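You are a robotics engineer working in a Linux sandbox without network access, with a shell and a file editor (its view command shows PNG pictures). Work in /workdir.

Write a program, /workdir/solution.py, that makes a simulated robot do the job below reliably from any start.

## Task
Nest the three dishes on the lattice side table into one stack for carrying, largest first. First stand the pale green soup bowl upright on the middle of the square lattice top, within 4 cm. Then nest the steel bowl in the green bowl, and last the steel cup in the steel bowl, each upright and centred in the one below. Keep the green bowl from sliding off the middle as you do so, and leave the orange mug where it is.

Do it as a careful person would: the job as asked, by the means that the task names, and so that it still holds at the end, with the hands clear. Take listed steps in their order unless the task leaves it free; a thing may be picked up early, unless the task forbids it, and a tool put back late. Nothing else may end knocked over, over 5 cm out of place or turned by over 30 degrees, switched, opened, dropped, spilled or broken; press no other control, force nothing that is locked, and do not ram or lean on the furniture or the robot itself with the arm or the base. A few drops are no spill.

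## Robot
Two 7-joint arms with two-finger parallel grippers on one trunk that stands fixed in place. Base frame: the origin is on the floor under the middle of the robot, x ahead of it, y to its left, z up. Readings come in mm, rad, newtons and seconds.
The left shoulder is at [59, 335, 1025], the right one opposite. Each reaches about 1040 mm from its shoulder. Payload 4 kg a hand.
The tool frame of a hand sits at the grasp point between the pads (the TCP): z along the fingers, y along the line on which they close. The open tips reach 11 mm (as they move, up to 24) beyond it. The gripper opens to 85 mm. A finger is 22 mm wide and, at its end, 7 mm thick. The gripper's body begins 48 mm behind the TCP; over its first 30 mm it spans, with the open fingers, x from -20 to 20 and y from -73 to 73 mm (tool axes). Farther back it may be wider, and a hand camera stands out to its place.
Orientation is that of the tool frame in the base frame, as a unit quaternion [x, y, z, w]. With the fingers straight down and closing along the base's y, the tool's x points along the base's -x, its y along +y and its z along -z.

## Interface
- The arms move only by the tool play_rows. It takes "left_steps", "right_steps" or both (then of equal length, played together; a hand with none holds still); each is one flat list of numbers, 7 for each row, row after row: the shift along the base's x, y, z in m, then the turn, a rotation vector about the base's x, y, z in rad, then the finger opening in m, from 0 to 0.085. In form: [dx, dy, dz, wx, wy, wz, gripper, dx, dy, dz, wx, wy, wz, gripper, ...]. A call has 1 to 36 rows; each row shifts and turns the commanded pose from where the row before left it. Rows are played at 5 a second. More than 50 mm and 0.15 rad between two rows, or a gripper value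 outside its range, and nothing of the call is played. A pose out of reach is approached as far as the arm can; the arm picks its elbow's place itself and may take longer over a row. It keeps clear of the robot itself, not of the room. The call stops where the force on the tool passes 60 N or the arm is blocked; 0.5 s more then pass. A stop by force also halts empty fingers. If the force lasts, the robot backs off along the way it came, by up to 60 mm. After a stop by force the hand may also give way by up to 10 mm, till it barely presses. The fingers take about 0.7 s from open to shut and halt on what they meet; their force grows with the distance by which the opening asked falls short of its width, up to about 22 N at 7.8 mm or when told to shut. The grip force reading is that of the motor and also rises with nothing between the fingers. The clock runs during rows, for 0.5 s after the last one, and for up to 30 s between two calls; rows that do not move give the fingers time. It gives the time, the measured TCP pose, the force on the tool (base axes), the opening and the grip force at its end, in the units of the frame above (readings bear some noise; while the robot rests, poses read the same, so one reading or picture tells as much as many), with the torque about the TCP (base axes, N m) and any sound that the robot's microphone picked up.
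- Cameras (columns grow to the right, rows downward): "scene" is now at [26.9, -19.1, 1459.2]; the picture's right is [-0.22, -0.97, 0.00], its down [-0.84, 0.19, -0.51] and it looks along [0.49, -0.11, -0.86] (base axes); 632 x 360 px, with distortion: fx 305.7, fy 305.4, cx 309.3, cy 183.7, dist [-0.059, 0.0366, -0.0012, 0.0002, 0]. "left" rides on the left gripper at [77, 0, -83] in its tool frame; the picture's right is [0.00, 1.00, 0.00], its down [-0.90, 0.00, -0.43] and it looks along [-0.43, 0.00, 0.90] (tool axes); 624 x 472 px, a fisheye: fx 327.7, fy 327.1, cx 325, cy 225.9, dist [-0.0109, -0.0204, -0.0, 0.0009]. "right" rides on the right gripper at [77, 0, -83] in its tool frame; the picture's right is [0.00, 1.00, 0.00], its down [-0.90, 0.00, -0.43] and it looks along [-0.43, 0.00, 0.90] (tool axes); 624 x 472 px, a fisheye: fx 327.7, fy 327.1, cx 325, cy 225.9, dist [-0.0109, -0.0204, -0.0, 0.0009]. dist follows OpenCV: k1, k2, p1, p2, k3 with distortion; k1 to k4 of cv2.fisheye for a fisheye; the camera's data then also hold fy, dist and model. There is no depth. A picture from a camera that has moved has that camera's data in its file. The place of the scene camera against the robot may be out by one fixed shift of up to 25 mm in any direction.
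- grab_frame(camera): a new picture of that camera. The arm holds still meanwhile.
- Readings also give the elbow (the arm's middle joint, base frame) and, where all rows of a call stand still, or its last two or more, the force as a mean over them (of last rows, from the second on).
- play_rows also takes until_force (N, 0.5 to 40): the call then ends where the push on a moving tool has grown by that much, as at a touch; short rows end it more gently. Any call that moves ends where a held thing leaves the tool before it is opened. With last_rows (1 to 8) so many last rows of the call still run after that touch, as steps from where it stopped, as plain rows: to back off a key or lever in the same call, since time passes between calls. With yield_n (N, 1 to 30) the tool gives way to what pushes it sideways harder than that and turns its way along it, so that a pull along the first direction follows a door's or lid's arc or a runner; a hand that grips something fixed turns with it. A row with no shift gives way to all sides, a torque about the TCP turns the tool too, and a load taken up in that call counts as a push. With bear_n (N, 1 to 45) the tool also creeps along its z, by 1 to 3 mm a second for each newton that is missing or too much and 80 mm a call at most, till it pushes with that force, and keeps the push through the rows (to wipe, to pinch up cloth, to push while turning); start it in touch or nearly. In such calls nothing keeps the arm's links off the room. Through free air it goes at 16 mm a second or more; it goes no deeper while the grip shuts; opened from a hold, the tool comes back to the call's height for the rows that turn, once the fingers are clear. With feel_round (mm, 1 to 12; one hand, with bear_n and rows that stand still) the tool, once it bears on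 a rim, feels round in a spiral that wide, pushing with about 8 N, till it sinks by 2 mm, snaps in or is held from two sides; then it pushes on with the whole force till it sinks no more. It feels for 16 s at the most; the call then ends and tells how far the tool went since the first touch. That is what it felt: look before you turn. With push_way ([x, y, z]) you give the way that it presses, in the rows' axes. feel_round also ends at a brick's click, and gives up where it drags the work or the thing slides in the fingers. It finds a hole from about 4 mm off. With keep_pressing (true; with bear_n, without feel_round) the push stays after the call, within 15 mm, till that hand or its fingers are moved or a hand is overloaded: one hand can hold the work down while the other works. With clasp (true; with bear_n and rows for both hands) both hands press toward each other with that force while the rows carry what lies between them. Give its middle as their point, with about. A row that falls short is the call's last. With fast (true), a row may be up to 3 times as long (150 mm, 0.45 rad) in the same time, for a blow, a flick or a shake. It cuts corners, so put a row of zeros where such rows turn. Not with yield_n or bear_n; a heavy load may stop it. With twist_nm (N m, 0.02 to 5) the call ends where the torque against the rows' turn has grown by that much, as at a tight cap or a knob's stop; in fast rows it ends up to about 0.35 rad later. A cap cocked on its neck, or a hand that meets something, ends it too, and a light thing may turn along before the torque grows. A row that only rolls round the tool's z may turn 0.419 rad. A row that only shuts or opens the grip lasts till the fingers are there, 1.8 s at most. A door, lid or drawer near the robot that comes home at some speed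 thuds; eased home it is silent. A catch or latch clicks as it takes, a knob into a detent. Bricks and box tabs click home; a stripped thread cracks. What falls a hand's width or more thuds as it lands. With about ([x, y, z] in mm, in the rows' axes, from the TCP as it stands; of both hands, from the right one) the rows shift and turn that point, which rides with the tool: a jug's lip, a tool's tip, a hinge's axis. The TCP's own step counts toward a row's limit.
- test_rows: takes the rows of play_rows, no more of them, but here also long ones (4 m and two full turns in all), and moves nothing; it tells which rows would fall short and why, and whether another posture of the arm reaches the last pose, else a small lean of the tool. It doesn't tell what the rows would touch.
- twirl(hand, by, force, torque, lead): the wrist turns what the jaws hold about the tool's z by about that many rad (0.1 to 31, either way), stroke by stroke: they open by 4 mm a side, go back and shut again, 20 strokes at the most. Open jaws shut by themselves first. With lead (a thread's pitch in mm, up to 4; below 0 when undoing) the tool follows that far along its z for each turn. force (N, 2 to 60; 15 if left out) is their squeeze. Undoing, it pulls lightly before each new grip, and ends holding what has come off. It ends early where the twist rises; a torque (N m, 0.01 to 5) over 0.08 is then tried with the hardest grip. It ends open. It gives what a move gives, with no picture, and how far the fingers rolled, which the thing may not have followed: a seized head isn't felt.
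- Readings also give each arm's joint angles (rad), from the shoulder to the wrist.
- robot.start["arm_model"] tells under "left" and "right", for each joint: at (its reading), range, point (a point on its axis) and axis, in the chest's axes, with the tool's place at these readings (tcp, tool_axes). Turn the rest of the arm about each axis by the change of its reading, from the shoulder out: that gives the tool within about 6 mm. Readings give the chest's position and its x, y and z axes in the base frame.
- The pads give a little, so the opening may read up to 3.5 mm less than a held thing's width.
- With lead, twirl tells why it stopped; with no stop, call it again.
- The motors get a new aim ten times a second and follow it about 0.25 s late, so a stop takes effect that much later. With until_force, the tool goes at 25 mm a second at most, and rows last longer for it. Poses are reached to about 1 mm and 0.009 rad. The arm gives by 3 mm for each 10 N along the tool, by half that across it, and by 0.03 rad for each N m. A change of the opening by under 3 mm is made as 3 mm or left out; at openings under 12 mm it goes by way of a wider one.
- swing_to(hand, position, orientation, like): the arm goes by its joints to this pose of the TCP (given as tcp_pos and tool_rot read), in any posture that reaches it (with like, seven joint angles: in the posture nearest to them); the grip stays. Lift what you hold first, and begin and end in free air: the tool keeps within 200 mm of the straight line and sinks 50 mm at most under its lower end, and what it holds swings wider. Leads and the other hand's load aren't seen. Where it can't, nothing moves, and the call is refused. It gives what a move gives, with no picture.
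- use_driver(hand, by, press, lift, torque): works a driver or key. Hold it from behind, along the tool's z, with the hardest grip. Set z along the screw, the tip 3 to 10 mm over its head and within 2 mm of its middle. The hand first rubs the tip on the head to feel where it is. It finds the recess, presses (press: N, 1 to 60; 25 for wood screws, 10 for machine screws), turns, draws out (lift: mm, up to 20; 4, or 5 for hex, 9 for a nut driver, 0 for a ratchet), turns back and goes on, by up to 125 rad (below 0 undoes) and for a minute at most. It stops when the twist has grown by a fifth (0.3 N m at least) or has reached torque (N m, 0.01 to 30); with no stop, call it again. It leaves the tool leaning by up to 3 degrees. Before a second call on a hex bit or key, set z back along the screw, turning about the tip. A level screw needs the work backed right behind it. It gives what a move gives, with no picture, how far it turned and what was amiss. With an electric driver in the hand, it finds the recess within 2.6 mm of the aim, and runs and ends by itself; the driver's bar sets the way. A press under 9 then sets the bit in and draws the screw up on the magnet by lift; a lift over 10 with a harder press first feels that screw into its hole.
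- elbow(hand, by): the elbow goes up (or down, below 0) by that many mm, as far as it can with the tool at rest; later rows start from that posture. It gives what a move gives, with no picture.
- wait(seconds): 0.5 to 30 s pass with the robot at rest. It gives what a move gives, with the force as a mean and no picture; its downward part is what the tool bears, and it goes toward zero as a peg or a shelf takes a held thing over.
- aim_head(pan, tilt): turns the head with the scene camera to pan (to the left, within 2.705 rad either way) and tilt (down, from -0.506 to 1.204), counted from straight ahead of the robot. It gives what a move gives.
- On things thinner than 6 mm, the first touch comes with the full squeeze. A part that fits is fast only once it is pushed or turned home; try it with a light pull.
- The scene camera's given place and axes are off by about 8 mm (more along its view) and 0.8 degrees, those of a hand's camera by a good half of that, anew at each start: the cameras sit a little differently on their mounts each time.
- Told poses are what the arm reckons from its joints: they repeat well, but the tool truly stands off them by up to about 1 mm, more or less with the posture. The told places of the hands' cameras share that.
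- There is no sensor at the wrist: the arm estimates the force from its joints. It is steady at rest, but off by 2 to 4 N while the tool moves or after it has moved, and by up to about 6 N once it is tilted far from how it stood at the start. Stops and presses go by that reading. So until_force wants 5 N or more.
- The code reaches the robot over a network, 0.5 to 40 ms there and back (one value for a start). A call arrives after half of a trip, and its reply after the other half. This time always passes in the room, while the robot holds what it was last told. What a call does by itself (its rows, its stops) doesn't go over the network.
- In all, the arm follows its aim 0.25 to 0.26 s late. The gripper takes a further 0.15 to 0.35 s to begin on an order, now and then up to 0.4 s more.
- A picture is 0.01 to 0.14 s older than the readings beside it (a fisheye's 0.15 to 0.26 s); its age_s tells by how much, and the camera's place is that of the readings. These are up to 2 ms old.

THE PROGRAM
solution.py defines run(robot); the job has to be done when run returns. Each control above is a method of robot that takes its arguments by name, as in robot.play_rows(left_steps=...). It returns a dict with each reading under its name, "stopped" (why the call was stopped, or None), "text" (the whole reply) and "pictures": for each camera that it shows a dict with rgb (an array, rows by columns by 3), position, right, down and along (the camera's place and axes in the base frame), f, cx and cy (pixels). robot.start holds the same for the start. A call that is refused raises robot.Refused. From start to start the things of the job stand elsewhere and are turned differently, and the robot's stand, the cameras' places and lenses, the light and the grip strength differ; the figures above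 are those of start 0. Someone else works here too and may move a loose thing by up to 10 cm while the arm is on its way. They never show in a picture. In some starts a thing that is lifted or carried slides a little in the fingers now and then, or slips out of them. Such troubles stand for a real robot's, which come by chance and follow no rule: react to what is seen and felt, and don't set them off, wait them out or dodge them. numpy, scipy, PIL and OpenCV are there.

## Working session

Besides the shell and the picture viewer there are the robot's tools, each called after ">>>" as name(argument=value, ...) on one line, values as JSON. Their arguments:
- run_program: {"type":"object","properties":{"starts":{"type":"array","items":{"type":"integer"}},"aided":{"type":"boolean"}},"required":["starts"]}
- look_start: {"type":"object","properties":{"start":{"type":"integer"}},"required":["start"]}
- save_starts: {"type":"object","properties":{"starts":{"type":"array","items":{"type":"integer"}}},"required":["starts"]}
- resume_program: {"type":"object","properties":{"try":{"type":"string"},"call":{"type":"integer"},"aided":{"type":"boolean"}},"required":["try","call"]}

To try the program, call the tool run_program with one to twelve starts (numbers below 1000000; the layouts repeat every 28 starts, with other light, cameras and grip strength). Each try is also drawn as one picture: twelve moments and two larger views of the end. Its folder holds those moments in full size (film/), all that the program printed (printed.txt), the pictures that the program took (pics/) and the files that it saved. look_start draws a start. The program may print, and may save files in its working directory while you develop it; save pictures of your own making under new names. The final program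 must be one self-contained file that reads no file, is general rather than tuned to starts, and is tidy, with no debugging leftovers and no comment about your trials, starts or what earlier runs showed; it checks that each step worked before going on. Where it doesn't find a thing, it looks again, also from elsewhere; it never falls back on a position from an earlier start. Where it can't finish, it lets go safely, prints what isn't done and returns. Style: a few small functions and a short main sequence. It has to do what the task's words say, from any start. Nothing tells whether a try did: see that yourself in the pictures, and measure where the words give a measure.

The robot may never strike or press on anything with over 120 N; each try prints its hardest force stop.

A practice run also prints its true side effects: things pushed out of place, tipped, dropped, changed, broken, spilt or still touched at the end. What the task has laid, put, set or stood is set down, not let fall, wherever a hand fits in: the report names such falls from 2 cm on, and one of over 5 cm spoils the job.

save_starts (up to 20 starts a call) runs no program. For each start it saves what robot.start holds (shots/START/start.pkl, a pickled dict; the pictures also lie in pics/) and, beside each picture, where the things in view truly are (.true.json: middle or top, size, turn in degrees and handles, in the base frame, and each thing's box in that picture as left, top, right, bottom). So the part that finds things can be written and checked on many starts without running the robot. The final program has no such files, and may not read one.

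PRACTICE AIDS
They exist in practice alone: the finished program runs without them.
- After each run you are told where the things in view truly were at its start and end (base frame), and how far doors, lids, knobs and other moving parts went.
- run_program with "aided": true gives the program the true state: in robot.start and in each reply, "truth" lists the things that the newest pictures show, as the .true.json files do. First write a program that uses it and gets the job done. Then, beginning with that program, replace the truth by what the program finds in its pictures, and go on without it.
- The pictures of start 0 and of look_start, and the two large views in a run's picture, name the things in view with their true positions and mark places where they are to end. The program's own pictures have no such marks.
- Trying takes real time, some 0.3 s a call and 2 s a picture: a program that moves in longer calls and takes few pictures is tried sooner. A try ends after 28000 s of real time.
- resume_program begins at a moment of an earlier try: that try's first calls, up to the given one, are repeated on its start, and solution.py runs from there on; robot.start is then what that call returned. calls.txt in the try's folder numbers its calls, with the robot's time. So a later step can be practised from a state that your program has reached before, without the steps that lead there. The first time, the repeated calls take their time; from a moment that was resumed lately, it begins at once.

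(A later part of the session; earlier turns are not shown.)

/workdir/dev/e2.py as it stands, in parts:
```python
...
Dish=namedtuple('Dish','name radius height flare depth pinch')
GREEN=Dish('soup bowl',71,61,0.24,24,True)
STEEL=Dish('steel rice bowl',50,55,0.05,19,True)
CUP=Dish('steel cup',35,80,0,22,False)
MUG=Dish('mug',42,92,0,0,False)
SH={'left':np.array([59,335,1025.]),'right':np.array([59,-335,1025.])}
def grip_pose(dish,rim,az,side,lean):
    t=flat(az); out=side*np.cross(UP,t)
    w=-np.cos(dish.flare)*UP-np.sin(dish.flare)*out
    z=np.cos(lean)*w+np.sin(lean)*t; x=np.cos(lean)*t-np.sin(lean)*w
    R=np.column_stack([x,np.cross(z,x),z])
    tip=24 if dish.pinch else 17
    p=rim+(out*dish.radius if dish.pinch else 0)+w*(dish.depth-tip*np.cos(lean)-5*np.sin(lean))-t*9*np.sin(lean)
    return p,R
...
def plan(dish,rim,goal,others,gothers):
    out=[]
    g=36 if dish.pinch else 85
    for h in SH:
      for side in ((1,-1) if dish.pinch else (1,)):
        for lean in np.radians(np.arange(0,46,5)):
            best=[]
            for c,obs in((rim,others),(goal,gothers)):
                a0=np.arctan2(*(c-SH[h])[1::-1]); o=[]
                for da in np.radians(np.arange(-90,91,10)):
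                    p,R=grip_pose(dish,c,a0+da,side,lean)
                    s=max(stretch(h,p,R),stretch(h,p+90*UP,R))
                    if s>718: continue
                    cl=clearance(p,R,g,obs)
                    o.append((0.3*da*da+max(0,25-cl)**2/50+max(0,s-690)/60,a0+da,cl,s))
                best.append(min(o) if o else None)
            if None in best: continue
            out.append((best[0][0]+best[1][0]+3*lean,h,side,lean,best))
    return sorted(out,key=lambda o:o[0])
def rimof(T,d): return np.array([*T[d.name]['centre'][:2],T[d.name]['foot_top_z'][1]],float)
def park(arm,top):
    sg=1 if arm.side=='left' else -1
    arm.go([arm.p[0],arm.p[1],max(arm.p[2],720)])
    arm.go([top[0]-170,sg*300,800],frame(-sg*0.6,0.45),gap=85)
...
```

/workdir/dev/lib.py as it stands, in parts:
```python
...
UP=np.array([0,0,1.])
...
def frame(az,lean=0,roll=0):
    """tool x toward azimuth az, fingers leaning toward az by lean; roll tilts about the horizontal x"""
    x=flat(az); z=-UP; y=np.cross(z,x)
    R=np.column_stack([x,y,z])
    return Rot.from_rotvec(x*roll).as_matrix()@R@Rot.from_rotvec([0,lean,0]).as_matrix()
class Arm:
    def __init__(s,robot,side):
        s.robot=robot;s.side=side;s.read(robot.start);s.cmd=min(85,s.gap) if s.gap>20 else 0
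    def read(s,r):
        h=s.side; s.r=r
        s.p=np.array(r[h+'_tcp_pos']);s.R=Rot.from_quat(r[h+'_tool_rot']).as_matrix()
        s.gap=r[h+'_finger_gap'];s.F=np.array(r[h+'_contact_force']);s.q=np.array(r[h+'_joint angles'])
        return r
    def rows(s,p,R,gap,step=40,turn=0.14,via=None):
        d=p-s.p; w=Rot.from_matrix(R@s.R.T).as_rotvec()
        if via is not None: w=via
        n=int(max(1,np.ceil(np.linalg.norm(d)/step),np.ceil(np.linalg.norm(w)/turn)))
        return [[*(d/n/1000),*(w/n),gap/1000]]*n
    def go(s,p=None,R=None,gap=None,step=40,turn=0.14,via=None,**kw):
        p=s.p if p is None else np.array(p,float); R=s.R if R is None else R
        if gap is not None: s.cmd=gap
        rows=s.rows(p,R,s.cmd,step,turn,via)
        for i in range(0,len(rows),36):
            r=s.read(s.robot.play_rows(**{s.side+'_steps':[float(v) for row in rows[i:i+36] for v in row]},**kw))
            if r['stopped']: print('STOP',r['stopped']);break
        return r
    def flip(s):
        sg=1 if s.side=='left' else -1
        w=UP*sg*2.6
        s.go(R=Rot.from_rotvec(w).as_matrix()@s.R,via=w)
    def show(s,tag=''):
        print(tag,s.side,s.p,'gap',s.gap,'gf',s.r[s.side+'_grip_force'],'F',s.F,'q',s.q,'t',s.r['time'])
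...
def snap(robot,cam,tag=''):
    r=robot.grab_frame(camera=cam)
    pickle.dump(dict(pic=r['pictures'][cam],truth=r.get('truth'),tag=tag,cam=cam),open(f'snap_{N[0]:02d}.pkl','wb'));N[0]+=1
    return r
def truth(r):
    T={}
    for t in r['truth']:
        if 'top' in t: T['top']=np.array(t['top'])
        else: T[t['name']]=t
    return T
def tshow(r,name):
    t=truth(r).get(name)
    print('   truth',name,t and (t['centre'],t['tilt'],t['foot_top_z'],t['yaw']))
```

View /workdir/dev/v.png

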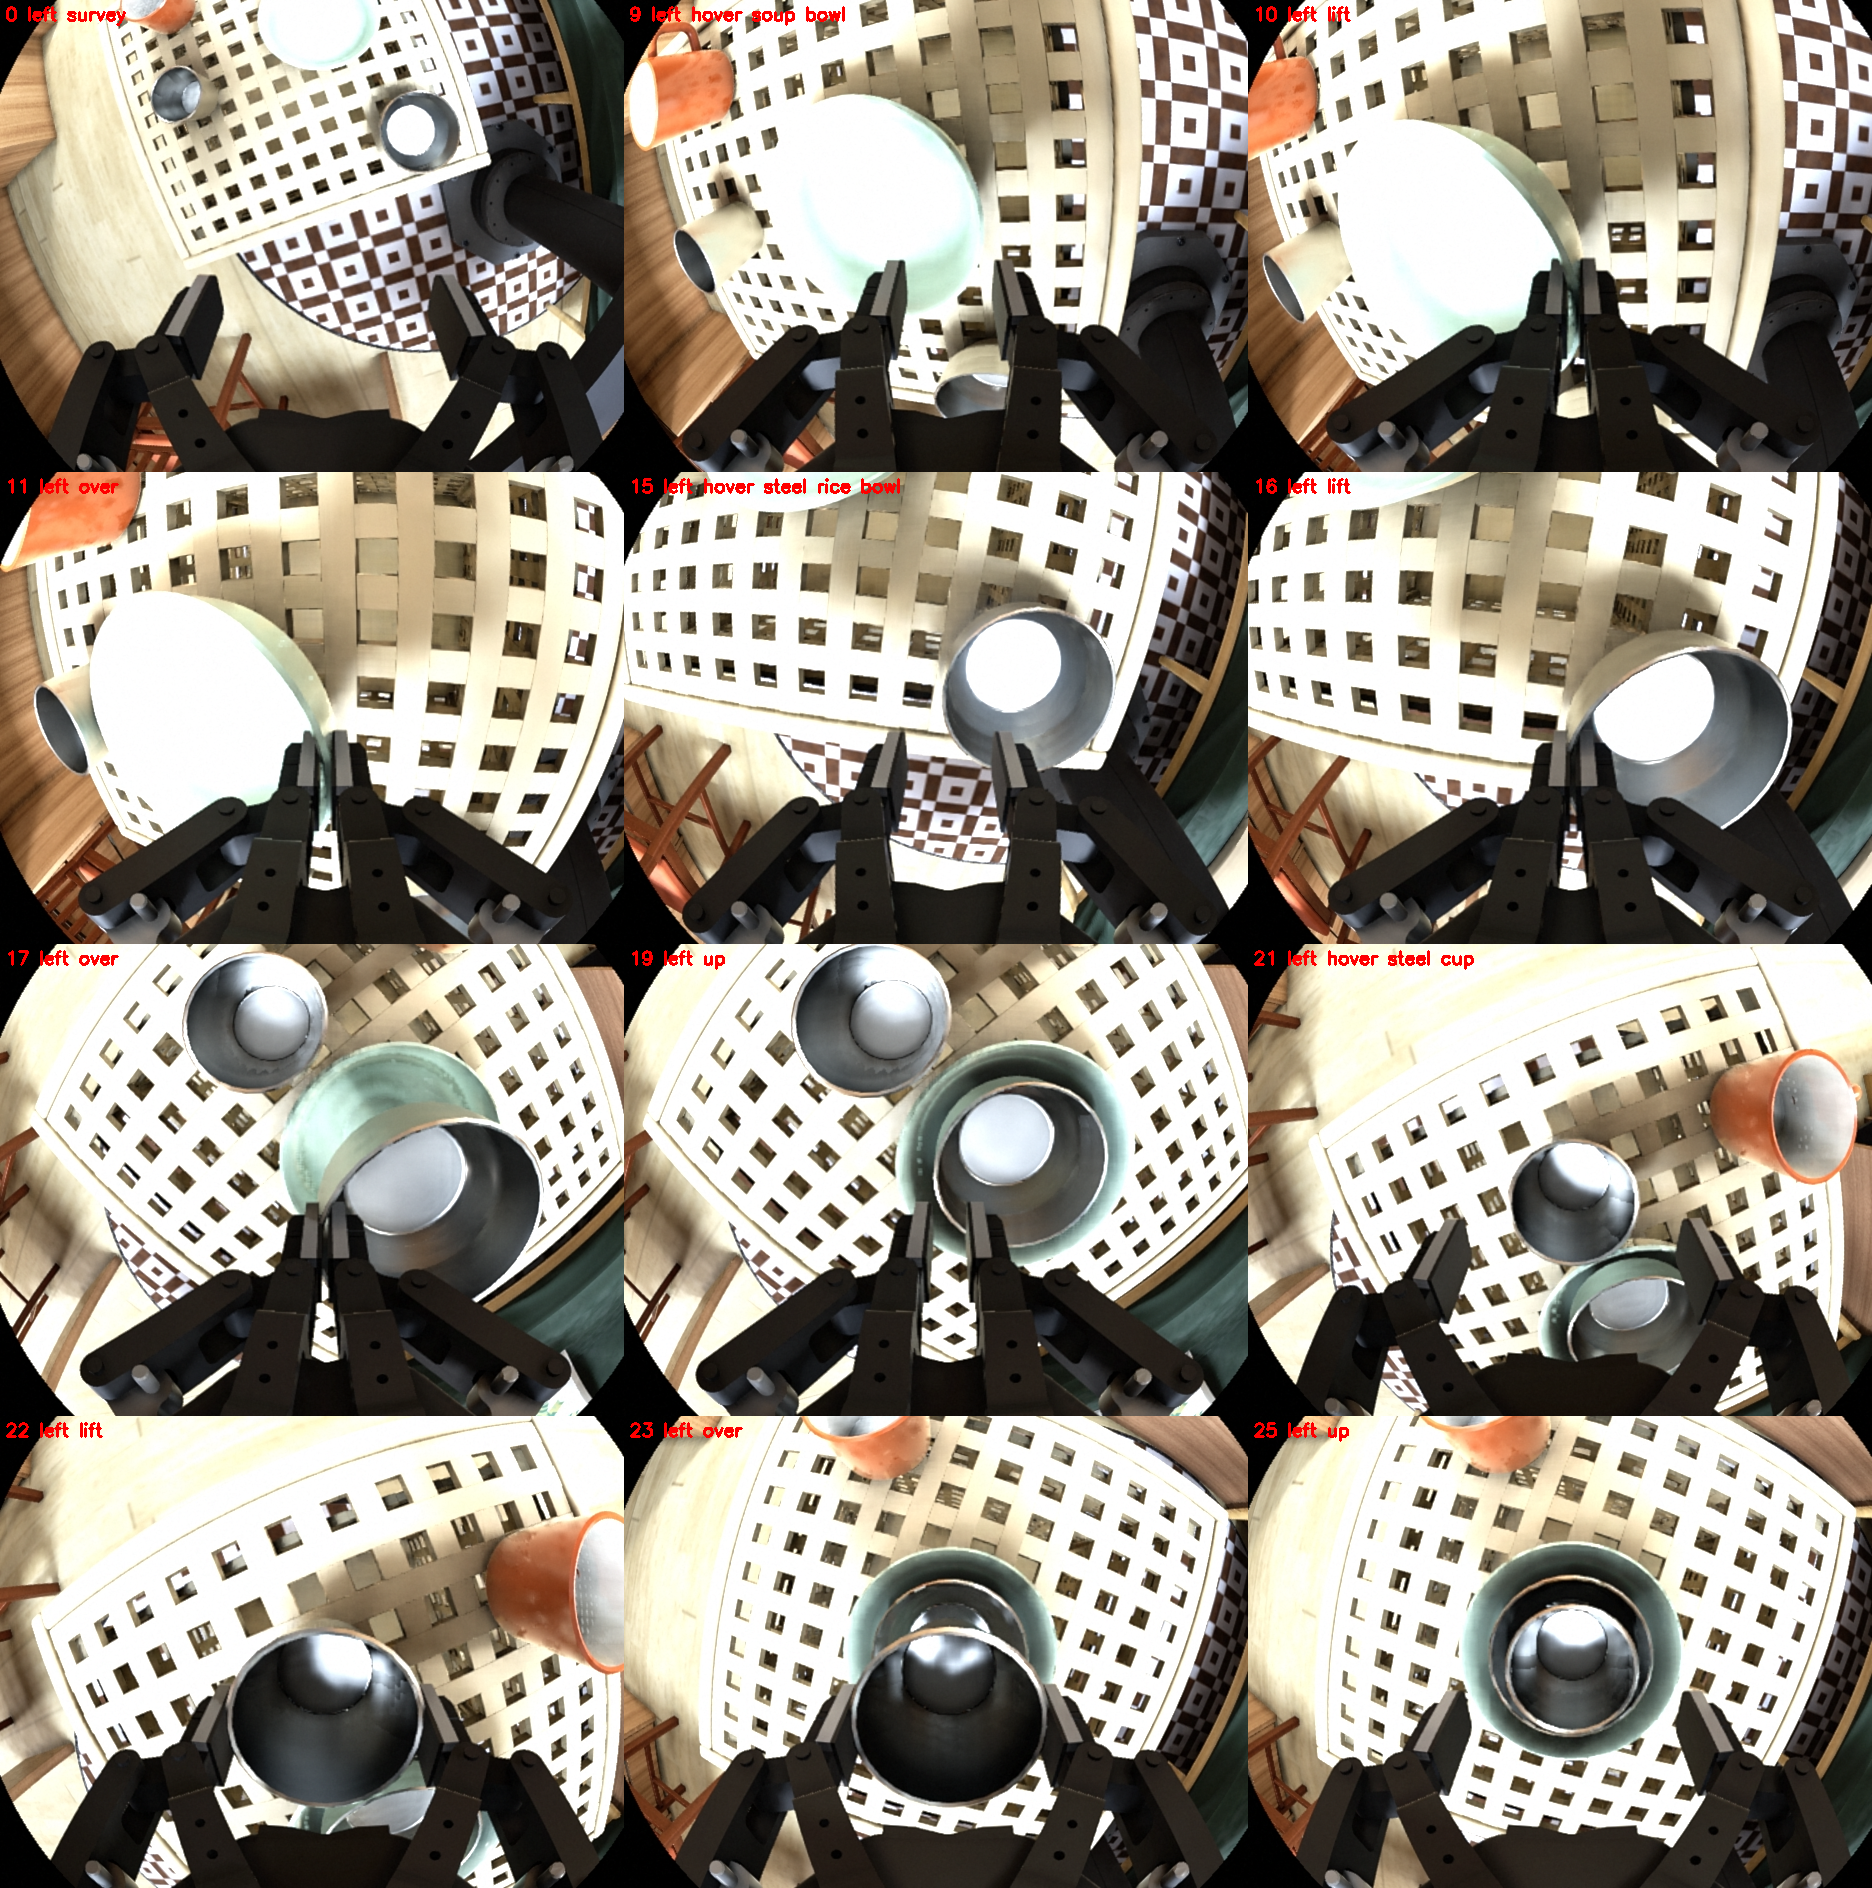

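```bash
cd /workdir && python3 - <<'E'
s=open('dev/lib.py').read()
s=s.replace("s.robot=robot;s.side=side;","ARMS[side]=s;s.robot=robot;s.side=side;").replace("class Arm:","ARMS={}\nclass Arm:")
s=s.replace("tag=tag,cam=cam)","tag=tag,cam=cam,arms={h:(a.p,a.R,a.gap) for h,a in ARMS.items()})")
open('dev/lib.py','w').write(s)
s=open('dev/e2.py').read()
s=s.replace("71,61,0.24","71,61,0.31")
a=s.index("def park");
s=s[:a]+'''
def look_pose(pt,az,pitch,dist,spin=0):
    R=frame(az,pitch+np.arctan2(.43,.9))
    al=R@[-.43,0,.9]
    R=Rot.from_rotvec(al*spin).as_matrix()@R
    return np.array(pt)-al*dist-R@[77,0,-83],R
def park(arm,top):
    sg=1 if arm.side=='left' else -1
    arm.go([arm.p[0],arm.p[1],max(arm.p[2],700)])
    arm.go(*look_pose(top,-sg*0.95,0.72,480),gap=85)
def both(robot,h,tag,name):
    o='left' if h=='right' else 'right'
    snap(robot,o,tag+' other'); r=snap(robot,h,tag); tshow(r,name); return r
def move(robot,arms,dish,goal,top,into):
  for attempt in range(3):
    snap(robot,'left','pre');snap(robot,'right','pre')
    T=truth(snap(robot,'scene','pre'))
    rim=rimof(T,dish)
    if T[dish.name]['tilt']>15 or rim[2]<500: print('TIPPED',T[dish.name]);return None
    others=[(d,rimof(T,d)) for d in(GREEN,STEEL,CUP) if d!=dish and d.name in T]+[(MUG,top+[196,-33,92])]
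    gothers=[o for o in others if o[0] not in into]
    c,h,side,lean,best=plan(dish,rim,goal,others,gothers)[0]
    print(dish.name,h,side,round(np.degrees(lean)),np.round(best,1).tolist())
    arm=arms[h]
    for k in range(3):
        p,R=grip_pose(dish,rim,best[0][1],side,lean)
        arm.go(p+UP*120,R,gap=36 if dish.pinch else 85)
        arm.go(p+UP*70,R)
        T=truth(both(robot,h,'hover',dish.name))
        new=rimof(T,dish)
        if np.linalg.norm(new-rim)<3: break
        print('MOVED',rim,new); rim=new
    arm.go(p,R,step=5,until_force=8);arm.show('down')
    tshow(snap(robot,h,'down'),dish.name)
    arm.go(gap=0);arm.show('shut')
    r=arm.go(p+UP*20,R,step=7);arm.show('lift')
    r=both(robot,h,'lift',dish.name)
    lift=20 if dish==GREEN else 85
    if arm.gap>1: arm.go(p+UP*lift,R,step=15)
    q,Q=grip_pose(dish,goal,best[1][1],side,lean)
    if arm.gap>1: arm.go([q[0],q[1],p[2]+lift],Q,step=20,turn=0.08);arm.show('over')
    r=both(robot,h,'over',dish.name)
    if arm.gap>1 and not arm.r['stopped']:
        if dish.name in truth(r):
            e=goal-rimof(truth(r),dish);q[:2]+=np.clip(e[:2],-15,15)
        arm.go(q+UP*8,Q,step=10)
        arm.go(q-UP*1.5,Q,step=2,until_force=6);arm.show('set')
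        r=snap(robot,h,'set');tshow(r,dish.name)
        arm.go(gap={GREEN:30,STEEL:14,CUP:85}[dish])
        arm.go(q+UP*70,Q,step=10)
        r=both(robot,h,'up',dish.name)
        park(arm,top)
        return r
    print('LOST',arm.r['text'][:300])
    arm.go(gap=40 if dish.pinch else 85)
    park(arm,top)
def run(robot):
    T=truth(robot.start)
    arms={h:Arm(robot,h) for h in SH}
    top=T['top'] if 'top' in T else np.array([774,-25,495.])
    for h,a in arms.items():
        sg=1 if h=='left' else -1
        a.go([480,sg*280,850]);a.flip();park(a,top);snap(robot,h,'survey')
    for h,a in arms.items():
        sg=1 if h=='left' else -1
        for az,pitch,dist,spin in[(-0.6,0.3,400,0.9),(-0.5,0.15,430,-0.0),(-0.5,0.3,330,-0.9)]:
            a.go(*look_pose(top,sg*az,pitch,dist,sg*spin));a.show('survey');snap(robot,h,'survey')
        park(a,top)
    goal=top+UP*61
    for d in(STEEL,CUP):
        v=goal[:2]-rimof(T,d)[:2];n=np.linalg.norm(v);need=73+d.radius+8
        if n<need: goal[:2]+=v/n*(need-n)
    r=move(robot,arms,GREEN,goal,top,[])
    if r is None: return
    g=rimof(truth(r),GREEN)
    r=move(robot,arms,STEEL,np.array([g[0],g[1],top[2]+9+55]),top,[GREEN])
    if r is None: return
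    g=rimof(truth(r),STEEL)
    r=move(robot,arms,CUP,np.array([g[0],g[1],top[2]+13+80]),top,[GREEN,STEEL])
    for c in('left','right','scene'): r=snap(robot,c,'end')
    for d in(GREEN,STEEL,CUP): tshow(r,d.name)
'''
s=s.replace("out.append((best[0][0]+best[1][0]+3*lean,","out.append((best[0][0]+best[1][0]+2*lean+max(0,(goal[1]-rim[1])*np.sign(SH[h][1]))/100,")
open('dev/e3.py','w').write(s)
E
cat dev/lib.py dev/e3.py > solution.py
```

```text
(no output)
```

>>> run_program(starts=[0,1,2,3,4,5,6,7,9,10,11,13], aided=true)

```text
start 0: the program ran to its end; ended at 141 s after 127 calls; force stops 0; side effects: none; picture: runs/007_start0/film.png
truly, at the start (base frame, mm): soup bowl middle [800.0, -54.0, 526.0], turned -105.0 degrees; lattice tray top [739.0, 81.0, 495.0], turned -135.0 degrees; steel rice bowl middle [573.0, -18.0, 523.0], turned -76.0 degrees; steel cup middle [663.0, 136.0, 535.0], turned 144.0 degrees; lattice tray middle [739.0, 81.0, 491.0], turned -133.0 degrees
truly, at the end (base frame, mm): soup bowl middle [758.0, 68.0, 526.0], turned -98.0 degrees; steel rice bowl middle [758.0, 68.0, 531.0], turned -88.0 degrees; steel cup middle [759.0, 68.0, 548.0], turned 134.0 degrees; lattice tray middle [739.0, 81.0, 491.0], turned -133.0 degrees
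3.0, 136.0, 535.0], 0, [495.0, 575.0], 145.0)
down left [659.9 136.9 569.5] gap 85.0 gf 0.1 F [-2.5 -1.  -2.3] q [ 0.103  1.33  -0.38   1.356  1.028  0.386 -0.784] t 103.3
   truth steel cup ([663.0, 136.0, 535.0], 0, [495.0, 575.0], 145.0)
shut left [659.8 136.7 569.7] gap 71.8 gf 21.7 F [-2.7 -1.  -2.3] q [ 0.105  1.328 -0.379  1.356  1.028  0.386 -0.784] t 105.0
lift left [660.7 136.2 590.9] gap 71.8 gf 22.3 F [-0.7 -1.2 -0.5] q [ 0.087  1.29  -0.407  1.386  1.051  0.407 -0.803] t 106.5
   truth steel cup ([665.0, 135.0, 557.0], 1, [516.0, 597.0], 145.0)
STOP stopped in row 5 (left hand): the held thing left the tool; the commanded pose is now the measured one
over left [755.5  69.  655.8] gap 0.0 gf 16.2 F [-2.4 -0.9 -1.6] q [ 0.148  1.393 -0.634  0.853  0.84   0.829 -0.382] t 109.8
   truth steel cup ([665.0, 126.0, 535.0], 0, [495.0, 575.0], 137.0)
LOST time: 109.8
left_tcp_pos: [755.5, 69.0, 655.8]
left_tool_rot: [0.975, -0.181, 0.126, 0.022]
left_contact_force: [-2.4, -0.9, -1.6]
left_ft_torque: [0.01, -0.22, 0.16]
left_finger_gap: 0.0
left_grip_force: 16.2
left_joint angles: [0.148, 1.393, -0.634, 0.853, 0.84, 0.829, -0.382]
left_elbow: [470.2, 
steel cup left 1 15 [[0.0, -0.3, 25.1, 579.8], [0.0, -0.4, 82.7, 680.9]]
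   truth steel cup ([665.0, 126.0, 535.0], 0, [495.0, 575.0], 137.0)
down left [662.9 126.4 571.1] gap 85.0 gf 0.1 F [-1.1 -0.9  0.9] q [ 0.258  1.288 -0.115  1.351  0.368  0.257 -0.288] t 123.8
   truth steel cup ([665.0, 126.0, 535.0], 0, [495.0, 575.0], 137.0)
shut left [663.  126.5 571.6] gap 71.0 gf 22.5 F [-0.8 -0.8  1.2] q [ 0.257  1.286 -0.115  1.351  0.368  0.257 -0.288] t 125.5
lift left [662.8 126.6 590.6] gap 71.0 gf 21.3 F [-1.  -2.4 -1.7] q [ 0.265  1.246 -0.11   1.374  0.365  0.278 -0.291] t 126.6
   truth steel cup ([664.0, 127.0, 554.0], 1, [513.0, 595.0], 136.0)
over left [755.3  68.5 654.8] gap 71.0 gf 21.5 F [-0.2  0.2 -2. ] q [ 0.276  1.316 -0.223  0.887  0.316  0.695 -0.162] t 130.1
   truth steel cup ([757.0, 68.0, 618.0], 0, [578.0, 659.0], 135.0)
set left [757.4  68.5 584.6] gap 71.0 gf 21.4 F [-1.7 -0.6  2.4] q [ 0.284  1.457 -0.215  0.789  0.316  0.653 -0.141] t 133.8
   truth steel cup ([759.0, 68.0, 548.0], 0, [508.0, 588.0], 134.0)
   truth steel cup ([759.0, 68.0, 548.0], 1, [507.0, 588.0], 134.0)
   truth soup bowl ([758.0, 68.0, 526.0], 0, [495.0, 556.0], -98.0)
   truth steel rice bowl ([758.0, 68.0, 531.0], 1, [503.0, 559.0], -88.0)
   truth steel cup ([759.0, 68.0, 548.0], 1, [507.0, 588.0], 134.0)

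start 1: the program ran to its end; ended at 114 s after 107 calls; force stops 0; side effects: none; picture: runs/007_start1/film.png
truly, at the start (base frame, mm): soup bowl middle [703.0, -116.0, 526.0], turned 24.0 degrees; lattice tray top [704.0, -25.0, 495.0], turned -135.0 degrees; steel rice bowl middle [564.0, 25.0, 523.0], turned -29.0 degrees; steel cup middle [678.0, 89.0, 535.0], turned 137.0 degrees
truly, at the end (base frame, mm): soup bowl middle [701.0, -26.0, 526.0], turned 22.0 degrees; steel rice bowl middle [701.0, -27.0, 531.0], turned -69.0 degrees; steel cup middle [702.0, -26.0, 548.0], turned 169.0 degrees; lattice tray middle [704.0, -25.0, 491.0], turned -133.0 degrees
, 0, [495.0, 556.0], 21.0)
steel rice bowl left -1 5 [[0.0, -0.6, 60.1, 591.2], [0.2, -1.2, 55.8, 693.0]]
   truth steel rice bowl ([564.0, 25.0, 523.0], 0, [495.0, 550.0], -29.0)
down left [537.2 -18.  554.8] gap 36.0 gf 0.1 F [0.4 0.2 1.3] q [ 0.546  1.325 -0.208  1.299  0.545  0.496 -0.515] t 69.5
   truth steel rice bowl ([564.0, 25.0, 523.0], 0, [495.0, 550.0], -29.0)
shut left [537.5 -17.1 555.5] gap 2.9 gf 27.5 F [-1.1 -0.4  2.8] q [ 0.552  1.325 -0.204  1.293  0.545  0.51  -0.517] t 70.9
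lift left [536.2 -17.7 575.4] gap 2.9 gf 26.7 F [-1.8  0.  -0.5] q [ 0.543  1.281 -0.213  1.328  0.538  0.511 -0.511] t 72.0
   truth steel rice bowl ([564.0, 22.0, 542.0], 1, [513.0, 571.0], -32.0)
over left [656.1 -41.4 640.4] gap 2.9 gf 26.7 F [-2.1 -0.2 -0.7] q [ 0.38   1.393 -0.527  0.817  0.63   0.942  0.38 ] t 76.0
   truth steel rice bowl ([702.0, -27.0, 607.0], 1, [579.0, 636.0], -69.0)
set left [658.5 -40.5 564.4] gap 2.9 gf 26.1 F [-2.8 -0.5  2.9] q [ 0.401  1.546 -0.51   0.691  0.623  0.904  0.424] t 79.5
   truth steel rice bowl ([704.0, -26.0, 531.0], 1, [503.0, 560.0], -69.0)
   truth steel rice bowl ([701.0, -27.0, 531.0], 1, [503.0, 560.0], -69.0)
steel cup left 1 10 [[0.1, -1.1, 29.2, 642.4], [0.1, -0.5, 75.5, 695.3]]
   truth steel cup ([678.0, 89.0, 535.0], 0, [495.0, 575.0], 137.0)
down left [677.1  89.5 570.7] gap 85.1 gf 0.1 F [-1.1 -0.7  2.4] q [ 0.129  1.421 -0.435  1.033  0.49   0.646  0.515] t 95.4
   truth steel cup ([678.0, 89.0, 535.0], 0, [495.0, 575.0], 137.0)
shut left [678.   89.8 571.2] gap 71.6 gf 32.4 F [-2.1  0.7  0.8] q [ 0.129  1.421 -0.435  1.03   0.49   0.648  0.517] t 97.1
lift left [676.6  90.8 590.7] gap 71.6 gf 31.8 F [-0.8 -0.9  0.1] q [ 0.131  1.379 -0.433  1.056  0.485  0.665  0.506] t 98.3
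   truth steel cup ([678.0, 90.0, 555.0], 1, [514.0, 595.0], 137.0)
over left [699.7 -26.5 655.8] gap 71.6 gf 32.0 F [-0.8 -1.2  2. ] q [ 0.422  1.349 -0.255  0.782  0.311  0.857 -0.131] t 102.2
   truth steel cup ([701.0, -27.0, 620.0], 0, [580.0, 660.0], 170.0)
set left [700.2 -26.5 583.9] gap 71.6 gf 31.5 F [-0.3  0.3  3.4] q [ 0.436  1.491 -0.239  0.686  0.311  0.815 -0.12 ] t 105.8
   truth steel cup ([701.0, -27.0, 548.0], 0, [508.0, 588.0], 169.0)
   truth steel cup ([702.0, -26.0, 548.0], 1, [507.0, 588.0], 169.0)
   truth soup bowl ([701.0, -26.0, 526.0], 0, [495.0, 556.0], 22.0)
   truth steel rice bowl ([701.0, -27.0, 531.0], 1, [503.0, 560.0], -69.0)
   truth steel cup ([702.0, -26.0, 548.0], 1, [507.0, 588.0], 169.0)

start 2: the program ran to its end; ended at 115 s after 107 calls; force stops 0; side effects: none; picture: runs/007_start2/film.png
truly, at the start (base frame, mm): soup bowl middle [887.0, -154.0, 526.0], turned 37.0 degrees; lattice tray top [810.0, 11.0, 495.0], turned -135.0 degrees; steel rice bowl middle [602.0, -15.0, 523.0], turned -144.0 degrees; steel cup middle [852.0, 154.0, 535.0], turned -106.0 degrees; lattice tray middle [810.0, 11.0, 491.0], turned -133.0 degrees
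truly, at the end (base frame, mm): soup bowl middle [808.0, 15.0, 526.0], turned 60.0 degrees; steel rice bowl middle [808.0, 15.0, 531.0], turned -141.0 degrees; steel cup middle [807.0, 17.0, 548.0], turned -87.0 degrees; lattice tray middle [810.0, 11.0, 491.0], turned -133.0 degrees; mug middle [1006.0, -23.0, 541.0], turned -45.0 degrees
5.0, 556.0], 60.0)
steel rice bowl right 1 30 [[0.0, 0.5, 99.0, 516.8], [0.0, 0.6, 65.5, 688.7]]
   truth steel rice bowl ([602.0, -15.0, 523.0], 0, [495.0, 550.0], -144.0)
down right [573.   26.  554.3] gap 36.4 gf 0.0 F [0.2 1.2 2.9] q [ 0.744  1.319  0.129  1.618 -0.079 -0.295 -0.115] t 70.6
   truth steel rice bowl ([602.0, -15.0, 523.0], 0, [495.0, 550.0], -144.0)
shut right [573.1  26.1 554.3] gap 5.7 gf 24.5 F [0.4 1.4 2.9] q [ 0.744  1.319  0.131  1.618 -0.079 -0.295 -0.113] t 71.9
lift right [572.4  26.  574.3] gap 5.7 gf 24.7 F [-1.2  0.7  0.9] q [ 0.737  1.272  0.122  1.651 -0.072 -0.29  -0.112] t 73.0
   truth steel rice bowl ([601.0, -12.0, 542.0], 1, [513.0, 571.0], -144.0)
over right [777.4  51.1 639.4] gap 5.7 gf 25.5 F [-0.2  1.2  0.9] q [ 0.463  1.381 -0.054  0.876  0.084  0.36   0.089] t 77.4
   truth steel rice bowl ([809.0, 16.0, 607.0], 1, [579.0, 636.0], -140.0)
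set right [778.6  49.  563.2] gap 5.7 gf 25.1 F [-0.8 -0.1  3.7] q [ 0.456  1.543 -0.065  0.745  0.086  0.332  0.113] t 81.0
   truth steel rice bowl ([811.0, 14.0, 532.0], 0, [504.0, 560.0], -139.0)
   truth steel rice bowl ([808.0, 15.0, 531.0], 0, [503.0, 559.0], -141.0)
steel cup left 1 35 [[0.2, -0.7, 22.8, 691.6], [0.0, -0.4, 99.0, 659.4]]
   truth steel cup ([852.0, 154.0, 535.0], 0, [495.0, 575.0], -106.0)
down left [849.  157.5 570.6] gap 85.3 gf 0.1 F [-1.1  1.8 -0.4] q [ 0.237  1.592  0.52   0.721  1.695 -0.705 -1.665] t 95.5
   truth steel cup ([852.0, 154.0, 535.0], 0, [495.0, 575.0], -106.0)
shut left [849.4 157.4 570.9] gap 70.5 gf 26.8 F [-0.8  1.8  1.5] q [ 0.237  1.592  0.52   0.721  1.693 -0.705 -1.663] t 97.2
lift left [847.6 156.6 588.9] gap 70.5 gf 26.4 F [-2.   2.4 -1.1] q [ 0.246  1.552  0.524  0.763  1.7   -0.723 -1.653] t 98.2
   truth steel cup ([851.0, 153.0, 553.0], 0, [513.0, 593.0], -107.0)
over left [804.1  15.7 655.9] gap 70.5 gf 27.1 F [-2.8  1.8 -0.9] q [ 0.658  1.379  0.621  1.065  1.7   -0.424 -2.182] t 102.6
   truth steel cup ([809.0, 13.0, 620.0], 1, [579.0, 661.0], -87.0)
set left [802.2  18.9 583.7] gap 70.5 gf 26.7 F [-1.5  2.   1.5] q [ 0.628  1.511  0.585  0.965  1.653 -0.368 -2.152] t 106.5
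   truth steel cup ([807.0, 17.0, 548.0], 0, [507.0, 588.0], -86.0)
   truth steel cup ([807.0, 17.0, 548.0], 0, [507.0, 588.0], -87.0)
   truth soup bowl ([808.0, 15.0, 526.0], 0, [495.0, 556.0], 60.0)
   truth steel rice bowl ([808.0, 15.0, 531.0], 0, [503.0, 559.0], -141.0)
   truth steel cup ([807.0, 17.0, 548.0], 0, [507.0, 588.0], -87.0)

start 3: the program ran to its end; ended at 121 s after 107 calls; force stops 0; side effects: none; picture: runs/007_start3/film.png
truly, at the start (base frame, mm): soup bowl middle [742.0, -177.0, 526.0], turned -16.0 degrees; lattice tray top [668.0, 11.0, 495.0], turned -135.0 degrees; steel rice bowl middle [549.0, -124.0, 523.0], turned 141.0 degrees; steel cup middle [753.0, 154.0, 535.0], turned 98.0 degrees
truly, at the end (base frame, mm): soup bowl middle [664.0, 13.0, 526.0], turned 0.0 degrees; steel rice bowl middle [664.0, 13.0, 531.0], turned 171.0 degrees; steel cup middle [664.0, 13.0, 548.0], turned 82.0 degrees; lattice tray middle [668.0, 11.0, 491.0], turned -133.0 degrees
0], 0, [495.0, 556.0], -1.0)
steel rice bowl right 1 0 [[0.0, 0.4, 60.9, 561.1], [0.1, 1.0, 52.9, 685.3]]
   truth steel rice bowl ([549.0, -124.0, 523.0], 0, [495.0, 550.0], 141.0)
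down right [529.3 -78.4 554.7] gap 35.6 gf 0.1 F [0.1 0.9 1.5] q [ 0.515  1.271 -0.009  1.438  0.145  0.44  -0.244] t 74.0
   truth steel rice bowl ([549.0, -124.0, 523.0], 0, [495.0, 550.0], 141.0)
shut right [529.7 -77.8 554.8] gap 5.2 gf 23.4 F [-0.5  0.3  3.5] q [ 0.518  1.276 -0.009  1.422  0.143  0.461 -0.244] t 76.2
lift right [528.7 -76.9 574.3] gap 5.2 gf 23.3 F [-0.2  3.5 -0.3] q [ 0.51   1.229 -0.017  1.461  0.145  0.461 -0.234] t 77.3
   truth steel rice bowl ([547.0, -121.0, 541.0], 1, [512.0, 571.0], 139.0)
over right [622.4  36.7 639.8] gap 5.2 gf 23.3 F [-2.1  2.4  0.9] q [ 0.527  1.33  -0.194  0.864  0.288  0.949  0.295] t 81.2
   truth steel rice bowl ([663.0, 10.0, 607.0], 1, [578.0, 637.0], 175.0)
set right [626.3  38.4 563.9] gap 4.0 gf 21.4 F [-0.5  1.9  3.7] q [ 0.538  1.487 -0.183  0.744  0.291  0.908  0.312] t 85.7
   truth steel rice bowl ([666.0, 11.0, 531.0], 1, [502.0, 560.0], 171.0)
   truth steel rice bowl ([664.0, 13.0, 531.0], 1, [502.0, 560.0], 171.0)
steel cup left 1 10 [[0.0, -0.3, 35.9, 678.6], [0.0, -0.5, 76.1, 644.7]]
   truth steel cup ([753.0, 154.0, 535.0], 0, [495.0, 575.0], 98.0)
down left [750.5 154.7 569.6] gap 85.2 gf 0.1 F [-0.3 -1.9 -0.5] q [ 0.518  1.541  0.822  0.848  2.053 -0.897 -2.67 ] t 102.2
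   truth steel cup ([753.0, 154.0, 535.0], 0, [495.0, 575.0], 98.0)
shut left [750.3 154.5 570.4] gap 69.2 gf 24.5 F [ 0.  -1.8 -0.4] q [ 0.52   1.539  0.822  0.848  2.053 -0.897 -2.669] t 104.1
lift left [751.8 155.2 590.1] gap 69.2 gf 24.5 F [-0.4 -0.6 -1.6] q [ 0.525  1.504  0.831  0.869  2.059 -0.92  -2.663] t 105.2
   truth steel cup ([755.0, 155.0, 555.0], 0, [515.0, 595.0], 98.0)
over left [662.5  13.4 654.6] gap 69.2 gf 24.7 F [ 0.  -1.1 -1.3] q [ 0.819  1.328  0.801  1.114  2.1   -0.895 -2.576] t 109.2
   truth steel cup ([665.0, 12.0, 619.0], 0, [579.0, 660.0], 84.0)
set left [662.2  14.7 583.6] gap 69.2 gf 24.6 F [-0.6 -1.   0.8] q [ 0.791  1.45   0.759  1.058  2.039 -0.819 -2.553] t 112.7
   truth steel cup ([665.0, 13.0, 548.0], 0, [508.0, 588.0], 84.0)
   truth steel cup ([664.0, 13.0, 548.0], 1, [507.0, 588.0], 82.0)
   truth soup bowl ([664.0, 13.0, 526.0], 0, [495.0, 556.0], 0.0)
   truth steel rice bowl ([664.0, 13.0, 531.0], 1, [503.0, 560.0], 171.0)
   truth steel cup ([664.0, 13.0, 548.0], 1, [507.0, 588.0], 82.0)

start 4: the program ran to its end; ended at 61 s after 89 calls; force stops 0; side effects: none; picture: runs/007_start4/film.png
truly, at the start (base frame, mm): soup bowl middle [769.0, -154.0, 526.0], turned 55.0 degrees; lattice tray top [739.0, 81.0, 495.0], turned -135.0 degrees; steel rice bowl middle [639.0, 222.0, 523.0], turned -125.0 degrees; steel cup middle [803.0, 222.0, 535.0], turned -83.0 degrees; radio tuning dial middle [666.0, -997.0, 889.0], turned to 0.0 degrees (shut 0.0, open 240.0)
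truly, at the end (base frame, mm): soup bowl middle [769.0, -154.0, 526.0], turned 55.0 degrees; lattice tray top [739.0, 81.0, 495.0], turned -135.0 degrees; steel rice bowl middle [639.0, 222.0, 523.0], turned -125.0 degrees; steel cup middle [803.0, 222.0, 535.0], turned -83.0 degrees; lattice tray middle [739.0, 81.0, 491.0], turned -133.0 degrees
truly, parts that move: radio tuning dial turns from 0 (shut) to 240 (open) degrees: 0 at the start, 0 to 0 on the way, 0 at the end
 ([769.0, -154.0, 526.0], 0, [495.0, 556.0], 55.0)
   truth soup bowl ([769.0, -154.0, 526.0], 0, [495.0, 556.0], 55.0)
LOST time: 36.7
left_tcp_pos: [581.9, 300.2, 752.0]
left_tool_rot: [0.742, -0.381, 0.491, 0.252]
left_contact_force: [-0.6, -1.9, 2.5]
left_ft_torque: [0.19, 0.2, 0.42]
left_finger_gap: 85.2
left_grip_force: 0.1
left_joint angles: [-0.288, 1.201, 0.318, 1.906, 1.379, -1.449, -0.113]
left_elbow: [435.1, 4
soup bowl right 1 0 [[0.1, 0.8, 99.0, 688.0], [0.3, 1.6, 59.9, 681.8]]
   truth soup bowl ([769.0, -154.0, 526.0], 0, [495.0, 556.0], 55.0)
down right [ 476.8 -271.6  839.9] gap 36.4 gf 0.1 F [0.3 1.8 0.3] q [ 0.84   1.553  2.033  1.951 -1.424  2.039 -3.061] t 44.1
   truth soup bowl ([769.0, -154.0, 526.0], 0, [495.0, 556.0], 55.0)
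shut right [ 476.8 -271.6  839.9] gap 0.0 gf 29.5 F [0.3 1.8 0.3] q [ 0.84   1.553  2.033  1.951 -1.424  2.039 -3.061] t 45.4
lift right [ 476.8 -270.6  838.9] gap 0.0 gf 29.4 F [-1.1  0.3  1.1] q [ 0.843  1.555  2.032  1.951 -1.426  2.037 -3.065] t 46.8
   truth soup bowl ([769.0, -154.0, 526.0], 0, [495.0, 556.0], 55.0)
   truth soup bowl ([769.0, -154.0, 526.0], 0, [495.0, 556.0], 55.0)
LOST time: 46.8
left_tcp_pos: [581.9, 300.2, 751.9]
left_tool_rot: [0.742, -0.381, 0.491, 0.252]
left_contact_force: [-0.7, -1.7, 2.3]
left_ft_torque: [0.15, 0.19, 0.4]
left_finger_gap: 85.2
left_grip_force: 0.0
left_joint angles: [-0.288, 1.201, 0.318, 1.906, 1.379, -1.447, -0.113]
left_elbow: [435.1, 4
soup bowl right 1 0 [[0.1, 0.8, 99.0, 688.0], [0.3, 1.6, 59.9, 681.8]]
   truth soup bowl ([769.0, -154.0, 526.0], 0, [495.0, 556.0], 55.0)
down right [ 476.9 -269.1  837. ] gap 36.4 gf 0.1 F [-1.2  2.6  2.2] q [ 0.833  1.56   2.028  1.96  -1.442  2.053 -3.061] t 54.6
   truth soup bowl ([769.0, -154.0, 526.0], 0, [495.0, 556.0], 55.0)
shut right [ 476.9 -269.2  837. ] gap 0.0 gf 30.2 F [-1.2  2.4  2.2] q [ 0.833  1.56   2.028  1.96  -1.442  2.053 -3.061] t 56.0
lift right [ 477.1 -269.2  835.8] gap 0.0 gf 30.3 F [-2.1  1.1  3.1] q [ 0.834  1.562  2.026  1.96  -1.443  2.051 -3.061] t 57.4
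   truth soup bowl ([769.0, -154.0, 526.0], 0, [495.0, 556.0], 55.0)
   truth soup bowl ([769.0, -154.0, 526.0], 0, [495.0, 556.0], 55.0)
LOST time: 57.4
left_tcp_pos: [581.9, 300.2, 751.9]
left_tool_rot: [0.742, -0.381, 0.491, 0.252]
left_contact_force: [-0.6, -1.9, 2.5]
left_ft_torque: [0.19, 0.22, 0.41]
left_finger_gap: 85.2
left_grip_force: 0.0
left_joint angles: [-0.288, 1.201, 0.318, 1.906, 1.379, -1.447, -0.113]
left_elbow: [435.1,

start 5: the program ran to its end; ended at 93 s after 113 calls; force stops 0; side effects: none; picture: runs/007_start5/film.png
truly, at the start (base frame, mm): soup bowl middle [680.0, -95.0, 526.0], turned 112.0 degrees; lattice tray top [739.0, 81.0, 495.0], turned -135.0 degrees; steel rice bowl middle [585.0, 93.0, 523.0], turned 111.0 degrees; steel cup middle [717.0, 247.0, 535.0], turned 147.0 degrees; lattice tray middle [739.0, 81.0, 491.0], turned -133.0 degrees
truly, at the end (base frame, mm): soup bowl middle [720.0, 41.0, 526.0], turned 87.0 degrees; lattice tray top [739.0, 81.0, 495.0], turned -135.0 degrees; steel rice bowl middle [585.0, 93.0, 523.0], turned 111.0 degrees; steel cup middle [717.0, 247.0, 535.0], turned 147.0 degrees; lattice tray middle [739.0, 81.0, 491.0], turned -133.0 degrees; mug middle [935.0, 48.0, 541.0], turned -45.0 degrees; lattice side table middle [739.0, 81.0, 244.0], turned -133.0 degrees
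.0], 111.0)
   truth steel rice bowl ([585.0, 93.0, 523.0], 0, [495.0, 550.0], 111.0)
LOST time: 70.0
left_tcp_pos: [480.5, 282.7, 845.3]
left_tool_rot: [-0.507, 0.862, -0.029, -0.007]
left_contact_force: [0.9, -0.5, -1.1]
left_ft_torque: [0.11, 0.21, 0.05]
left_finger_gap: 0.0
left_grip_force: 25.0
left_joint angles: [0.81, 1.546, 2.042, 1.927, -1.412, 2.046, -3.056]
left_elbow: [361.2, 
steel rice bowl left 1 0 [[0.0, -0.4, 43.0, 604.5], [0.3, 0.5, 56.0, 691.3]]
   truth steel rice bowl ([585.0, 93.0, 523.0], 0, [495.0, 550.0], 111.0)
down left [480.4 282.8 842.5] gap 36.0 gf 0.1 F [-0.1  0.1 -0.5] q [ 0.798  1.543  2.025  1.934 -1.422  2.047 -3.06 ] t 77.2
   truth steel rice bowl ([585.0, 93.0, 523.0], 0, [495.0, 550.0], 111.0)
shut left [480.4 282.6 842.5] gap 0.0 gf 24.3 F [-0.2  0.5 -0.3] q [ 0.799  1.543  2.025  1.934 -1.422  2.047 -3.06 ] t 78.6
lift left [479.4 282.5 841. ] gap 0.0 gf 24.8 F [-0.3  0.2 -0.2] q [ 0.796  1.541  2.019  1.941 -1.424  2.047 -3.06 ] t 80.1
   truth steel rice bowl ([585.0, 93.0, 523.0], 0, [495.0, 550.0], 111.0)
   truth steel rice bowl ([585.0, 93.0, 523.0], 0, [495.0, 550.0], 111.0)
LOST time: 80.1
left_tcp_pos: [479.4, 282.5, 841.0]
left_tool_rot: [-0.517, 0.855, -0.042, -0.014]
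left_contact_force: [-0.3, 0.2, -0.2]
left_ft_torque: [0.01, 0.17, 0.06]
left_finger_gap: 0.0
left_grip_force: 24.8
left_joint angles: [0.796, 1.541, 2.019, 1.941, -1.424, 2.047, -3.06]
left_elbow: [364.8, 
steel rice bowl left 1 0 [[0.0, -0.4, 43.0, 604.5], [0.3, 0.5, 56.0, 691.3]]
   truth steel rice bowl ([585.0, 93.0, 523.0], 0, [495.0, 550.0], 111.0)
down left [479.7 282.5 838.4] gap 36.8 gf 0.1 F [-0.8  0.1 -0.7] q [ 0.789  1.538  2.004  1.946 -1.433  2.047 -3.061] t 87.1
   truth steel rice bowl ([585.0, 93.0, 523.0], 0, [495.0, 550.0], 111.0)
shut left [479.2 283.1 838.3] gap 0.0 gf 25.8 F [-0.7 -0.1 -0.9] q [ 0.789  1.538  2.004  1.948 -1.431  2.047 -3.06 ] t 88.5
lift left [478.2 282.8 837.4] gap 0.0 gf 25.8 F [-1.  -0.1 -0.5] q [ 0.791  1.539  2.004  1.951 -1.431  2.046 -3.058] t 90.0
   truth steel rice bowl ([585.0, 93.0, 523.0], 0, [495.0, 550.0], 111.0)
   truth steel rice bowl ([585.0, 93.0, 523.0], 0, [495.0, 550.0], 111.0)
LOST time: 90.0
left_tcp_pos: [478.2, 282.8, 837.4]
left_tool_rot: [-0.521, 0.852, -0.049, -0.018]
left_contact_force: [-1.0, -0.1, -0.5]
left_ft_torque: [0.07, -0.12, 0.06]
left_finger_gap: 0.0
left_grip_force: 25.8
left_joint angles: [0.791, 1.539, 2.004, 1.951, -1.431, 2.046, -3.058]
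left_elbow: [365.

start 6: the program ran to its end; ended at 119 s after 107 calls; force stops 0; side effects: none; picture: runs/007_start6/film.png
truly, at the start (base frame, mm): soup bowl middle [836.0, -119.0, 526.0], turned 147.0 degrees; lattice tray top [774.0, 46.0, 495.0], turned -135.0 degrees; steel rice bowl middle [563.0, 51.0, 523.0], turned -148.0 degrees; steel cup middle [847.0, 243.0, 535.0], turned 22.0 degrees
truly, at the end (base frame, mm): soup bowl middle [774.0, 47.0, 526.0], turned 161.0 degrees; steel rice bowl middle [773.0, 47.0, 531.0], turned -114.0 degrees; steel cup middle [772.0, 48.0, 548.0], turned 8.0 degrees; lattice tray middle [774.0, 46.0, 491.0], turned -133.0 degrees; mug middle [970.0, 13.0, 541.0], turned -45.0 degrees
.0], 0, [495.0, 556.0], 161.0)
steel rice bowl left 1 15 [[0.0, -0.5, 81.7, 528.7], [0.1, -0.0, 62.5, 692.2]]
   truth steel rice bowl ([563.0, 51.0, 523.0], 0, [495.0, 550.0], -148.0)
down left [585.8  96.8 555. ] gap 35.7 gf 0.0 F [ 0.4 -1.2 -1. ] q [ 0.208  1.29  -0.255  1.56   1.157  0.14  -0.881] t 71.3
   truth steel rice bowl ([563.0, 51.0, 523.0], 0, [495.0, 550.0], -148.0)
shut left [586.3  96.4 555.6] gap 5.3 gf 25.8 F [ 1.1 -0.9  0.2] q [ 0.215  1.286 -0.251  1.559  1.155  0.143 -0.887] t 72.4
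lift left [585.   95.5 575.4] gap 5.3 gf 25.7 F [ 0.3  0.2 -3.3] q [ 0.19   1.25  -0.291  1.585  1.136  0.176 -0.864] t 73.5
   truth steel rice bowl ([567.0, 50.0, 543.0], 1, [514.0, 572.0], -141.0)
over left [773.5  94.3 641.1] gap 5.3 gf 25.6 F [-0.6 -0.8 -2.4] q [ 0.147  1.421 -0.578  0.803  0.808  0.813 -0.661] t 78.3
   truth steel rice bowl ([778.0, 46.0, 608.0], 0, [580.0, 636.0], -115.0)
set left [770.1  92.1 563.4] gap 5.3 gf 25.3 F [ 0.7  0.7 -0.3] q [ 0.173  1.559 -0.541  0.719  0.803  0.735 -0.654] t 82.7
   truth steel rice bowl ([774.0, 43.0, 531.0], 1, [502.0, 560.0], -115.0)
   truth steel rice bowl ([773.0, 47.0, 531.0], 1, [503.0, 559.0], -114.0)
steel cup left 1 25 [[0.0, -0.1, 59.3, 681.3], [0.0, -0.4, 97.7, 655.4]]
   truth steel cup ([847.0, 243.0, 535.0], 0, [495.0, 575.0], 22.0)
down left [842.3 241.9 571.2] gap 84.7 gf 0.1 F [ 1.3 -0.4 -1.4] q [ 0.344  1.56   0.719  0.812  1.967 -0.614 -2.566] t 99.8
   truth steel cup ([847.0, 243.0, 535.0], 0, [495.0, 575.0], 22.0)
shut left [842.5 241.8 571. ] gap 69.9 gf 27.4 F [ 1.3 -0.4 -0.7] q [ 0.344  1.56   0.719  0.813  1.965 -0.613 -2.564] t 101.4
lift left [843.4 244.2 591. ] gap 69.9 gf 27.6 F [ 0.4 -0.5 -2.8] q [ 0.353  1.524  0.731  0.841  1.97  -0.634 -2.569] t 103.3
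   truth steel cup ([848.0, 243.0, 555.0], 0, [515.0, 595.0], 23.0)
over left [770.1  48.3 656.4] gap 69.9 gf 27.4 F [-0.2 -1.2 -3.6] q [ 0.648  1.339  0.658  1.065  2.007 -0.597 -2.459] t 107.7
   truth steel cup ([775.0, 46.0, 621.0], 0, [580.0, 661.0], 7.0)
set left [767.7  49.5 583.7] gap 69.9 gf 27.6 F [-1.3  1.   3.5] q [ 0.625  1.468  0.618  1.     1.941 -0.52  -2.424] t 111.3
   truth steel cup ([772.0, 47.0, 548.0], 0, [508.0, 588.0], 8.0)
   truth steel cup ([772.0, 48.0, 548.0], 1, [507.0, 588.0], 8.0)
   truth soup bowl ([774.0, 47.0, 526.0], 0, [495.0, 556.0], 161.0)
   truth steel rice bowl ([773.0, 47.0, 531.0], 1, [503.0, 559.0], -114.0)
   truth steel cup ([772.0, 48.0, 548.0], 1, [507.0, 588.0], 8.0)

start 7: the program ran to its end; ended at 120 s after 107 calls; force stops 0; side effects: soup bowl was let fall 3 cm into its place; picture: runs/007_start7/film.png
truly, at the start (base frame, mm): soup bowl middle [742.0, -100.0, 526.0], turned 36.0 degrees; lattice tray top [739.0, 11.0, 495.0], turned -135.0 degrees; steel rice bowl middle [651.0, 67.0, 523.0], turned 152.0 degrees; steel cup middle [707.0, 201.0, 535.0], turned 164.0 degrees
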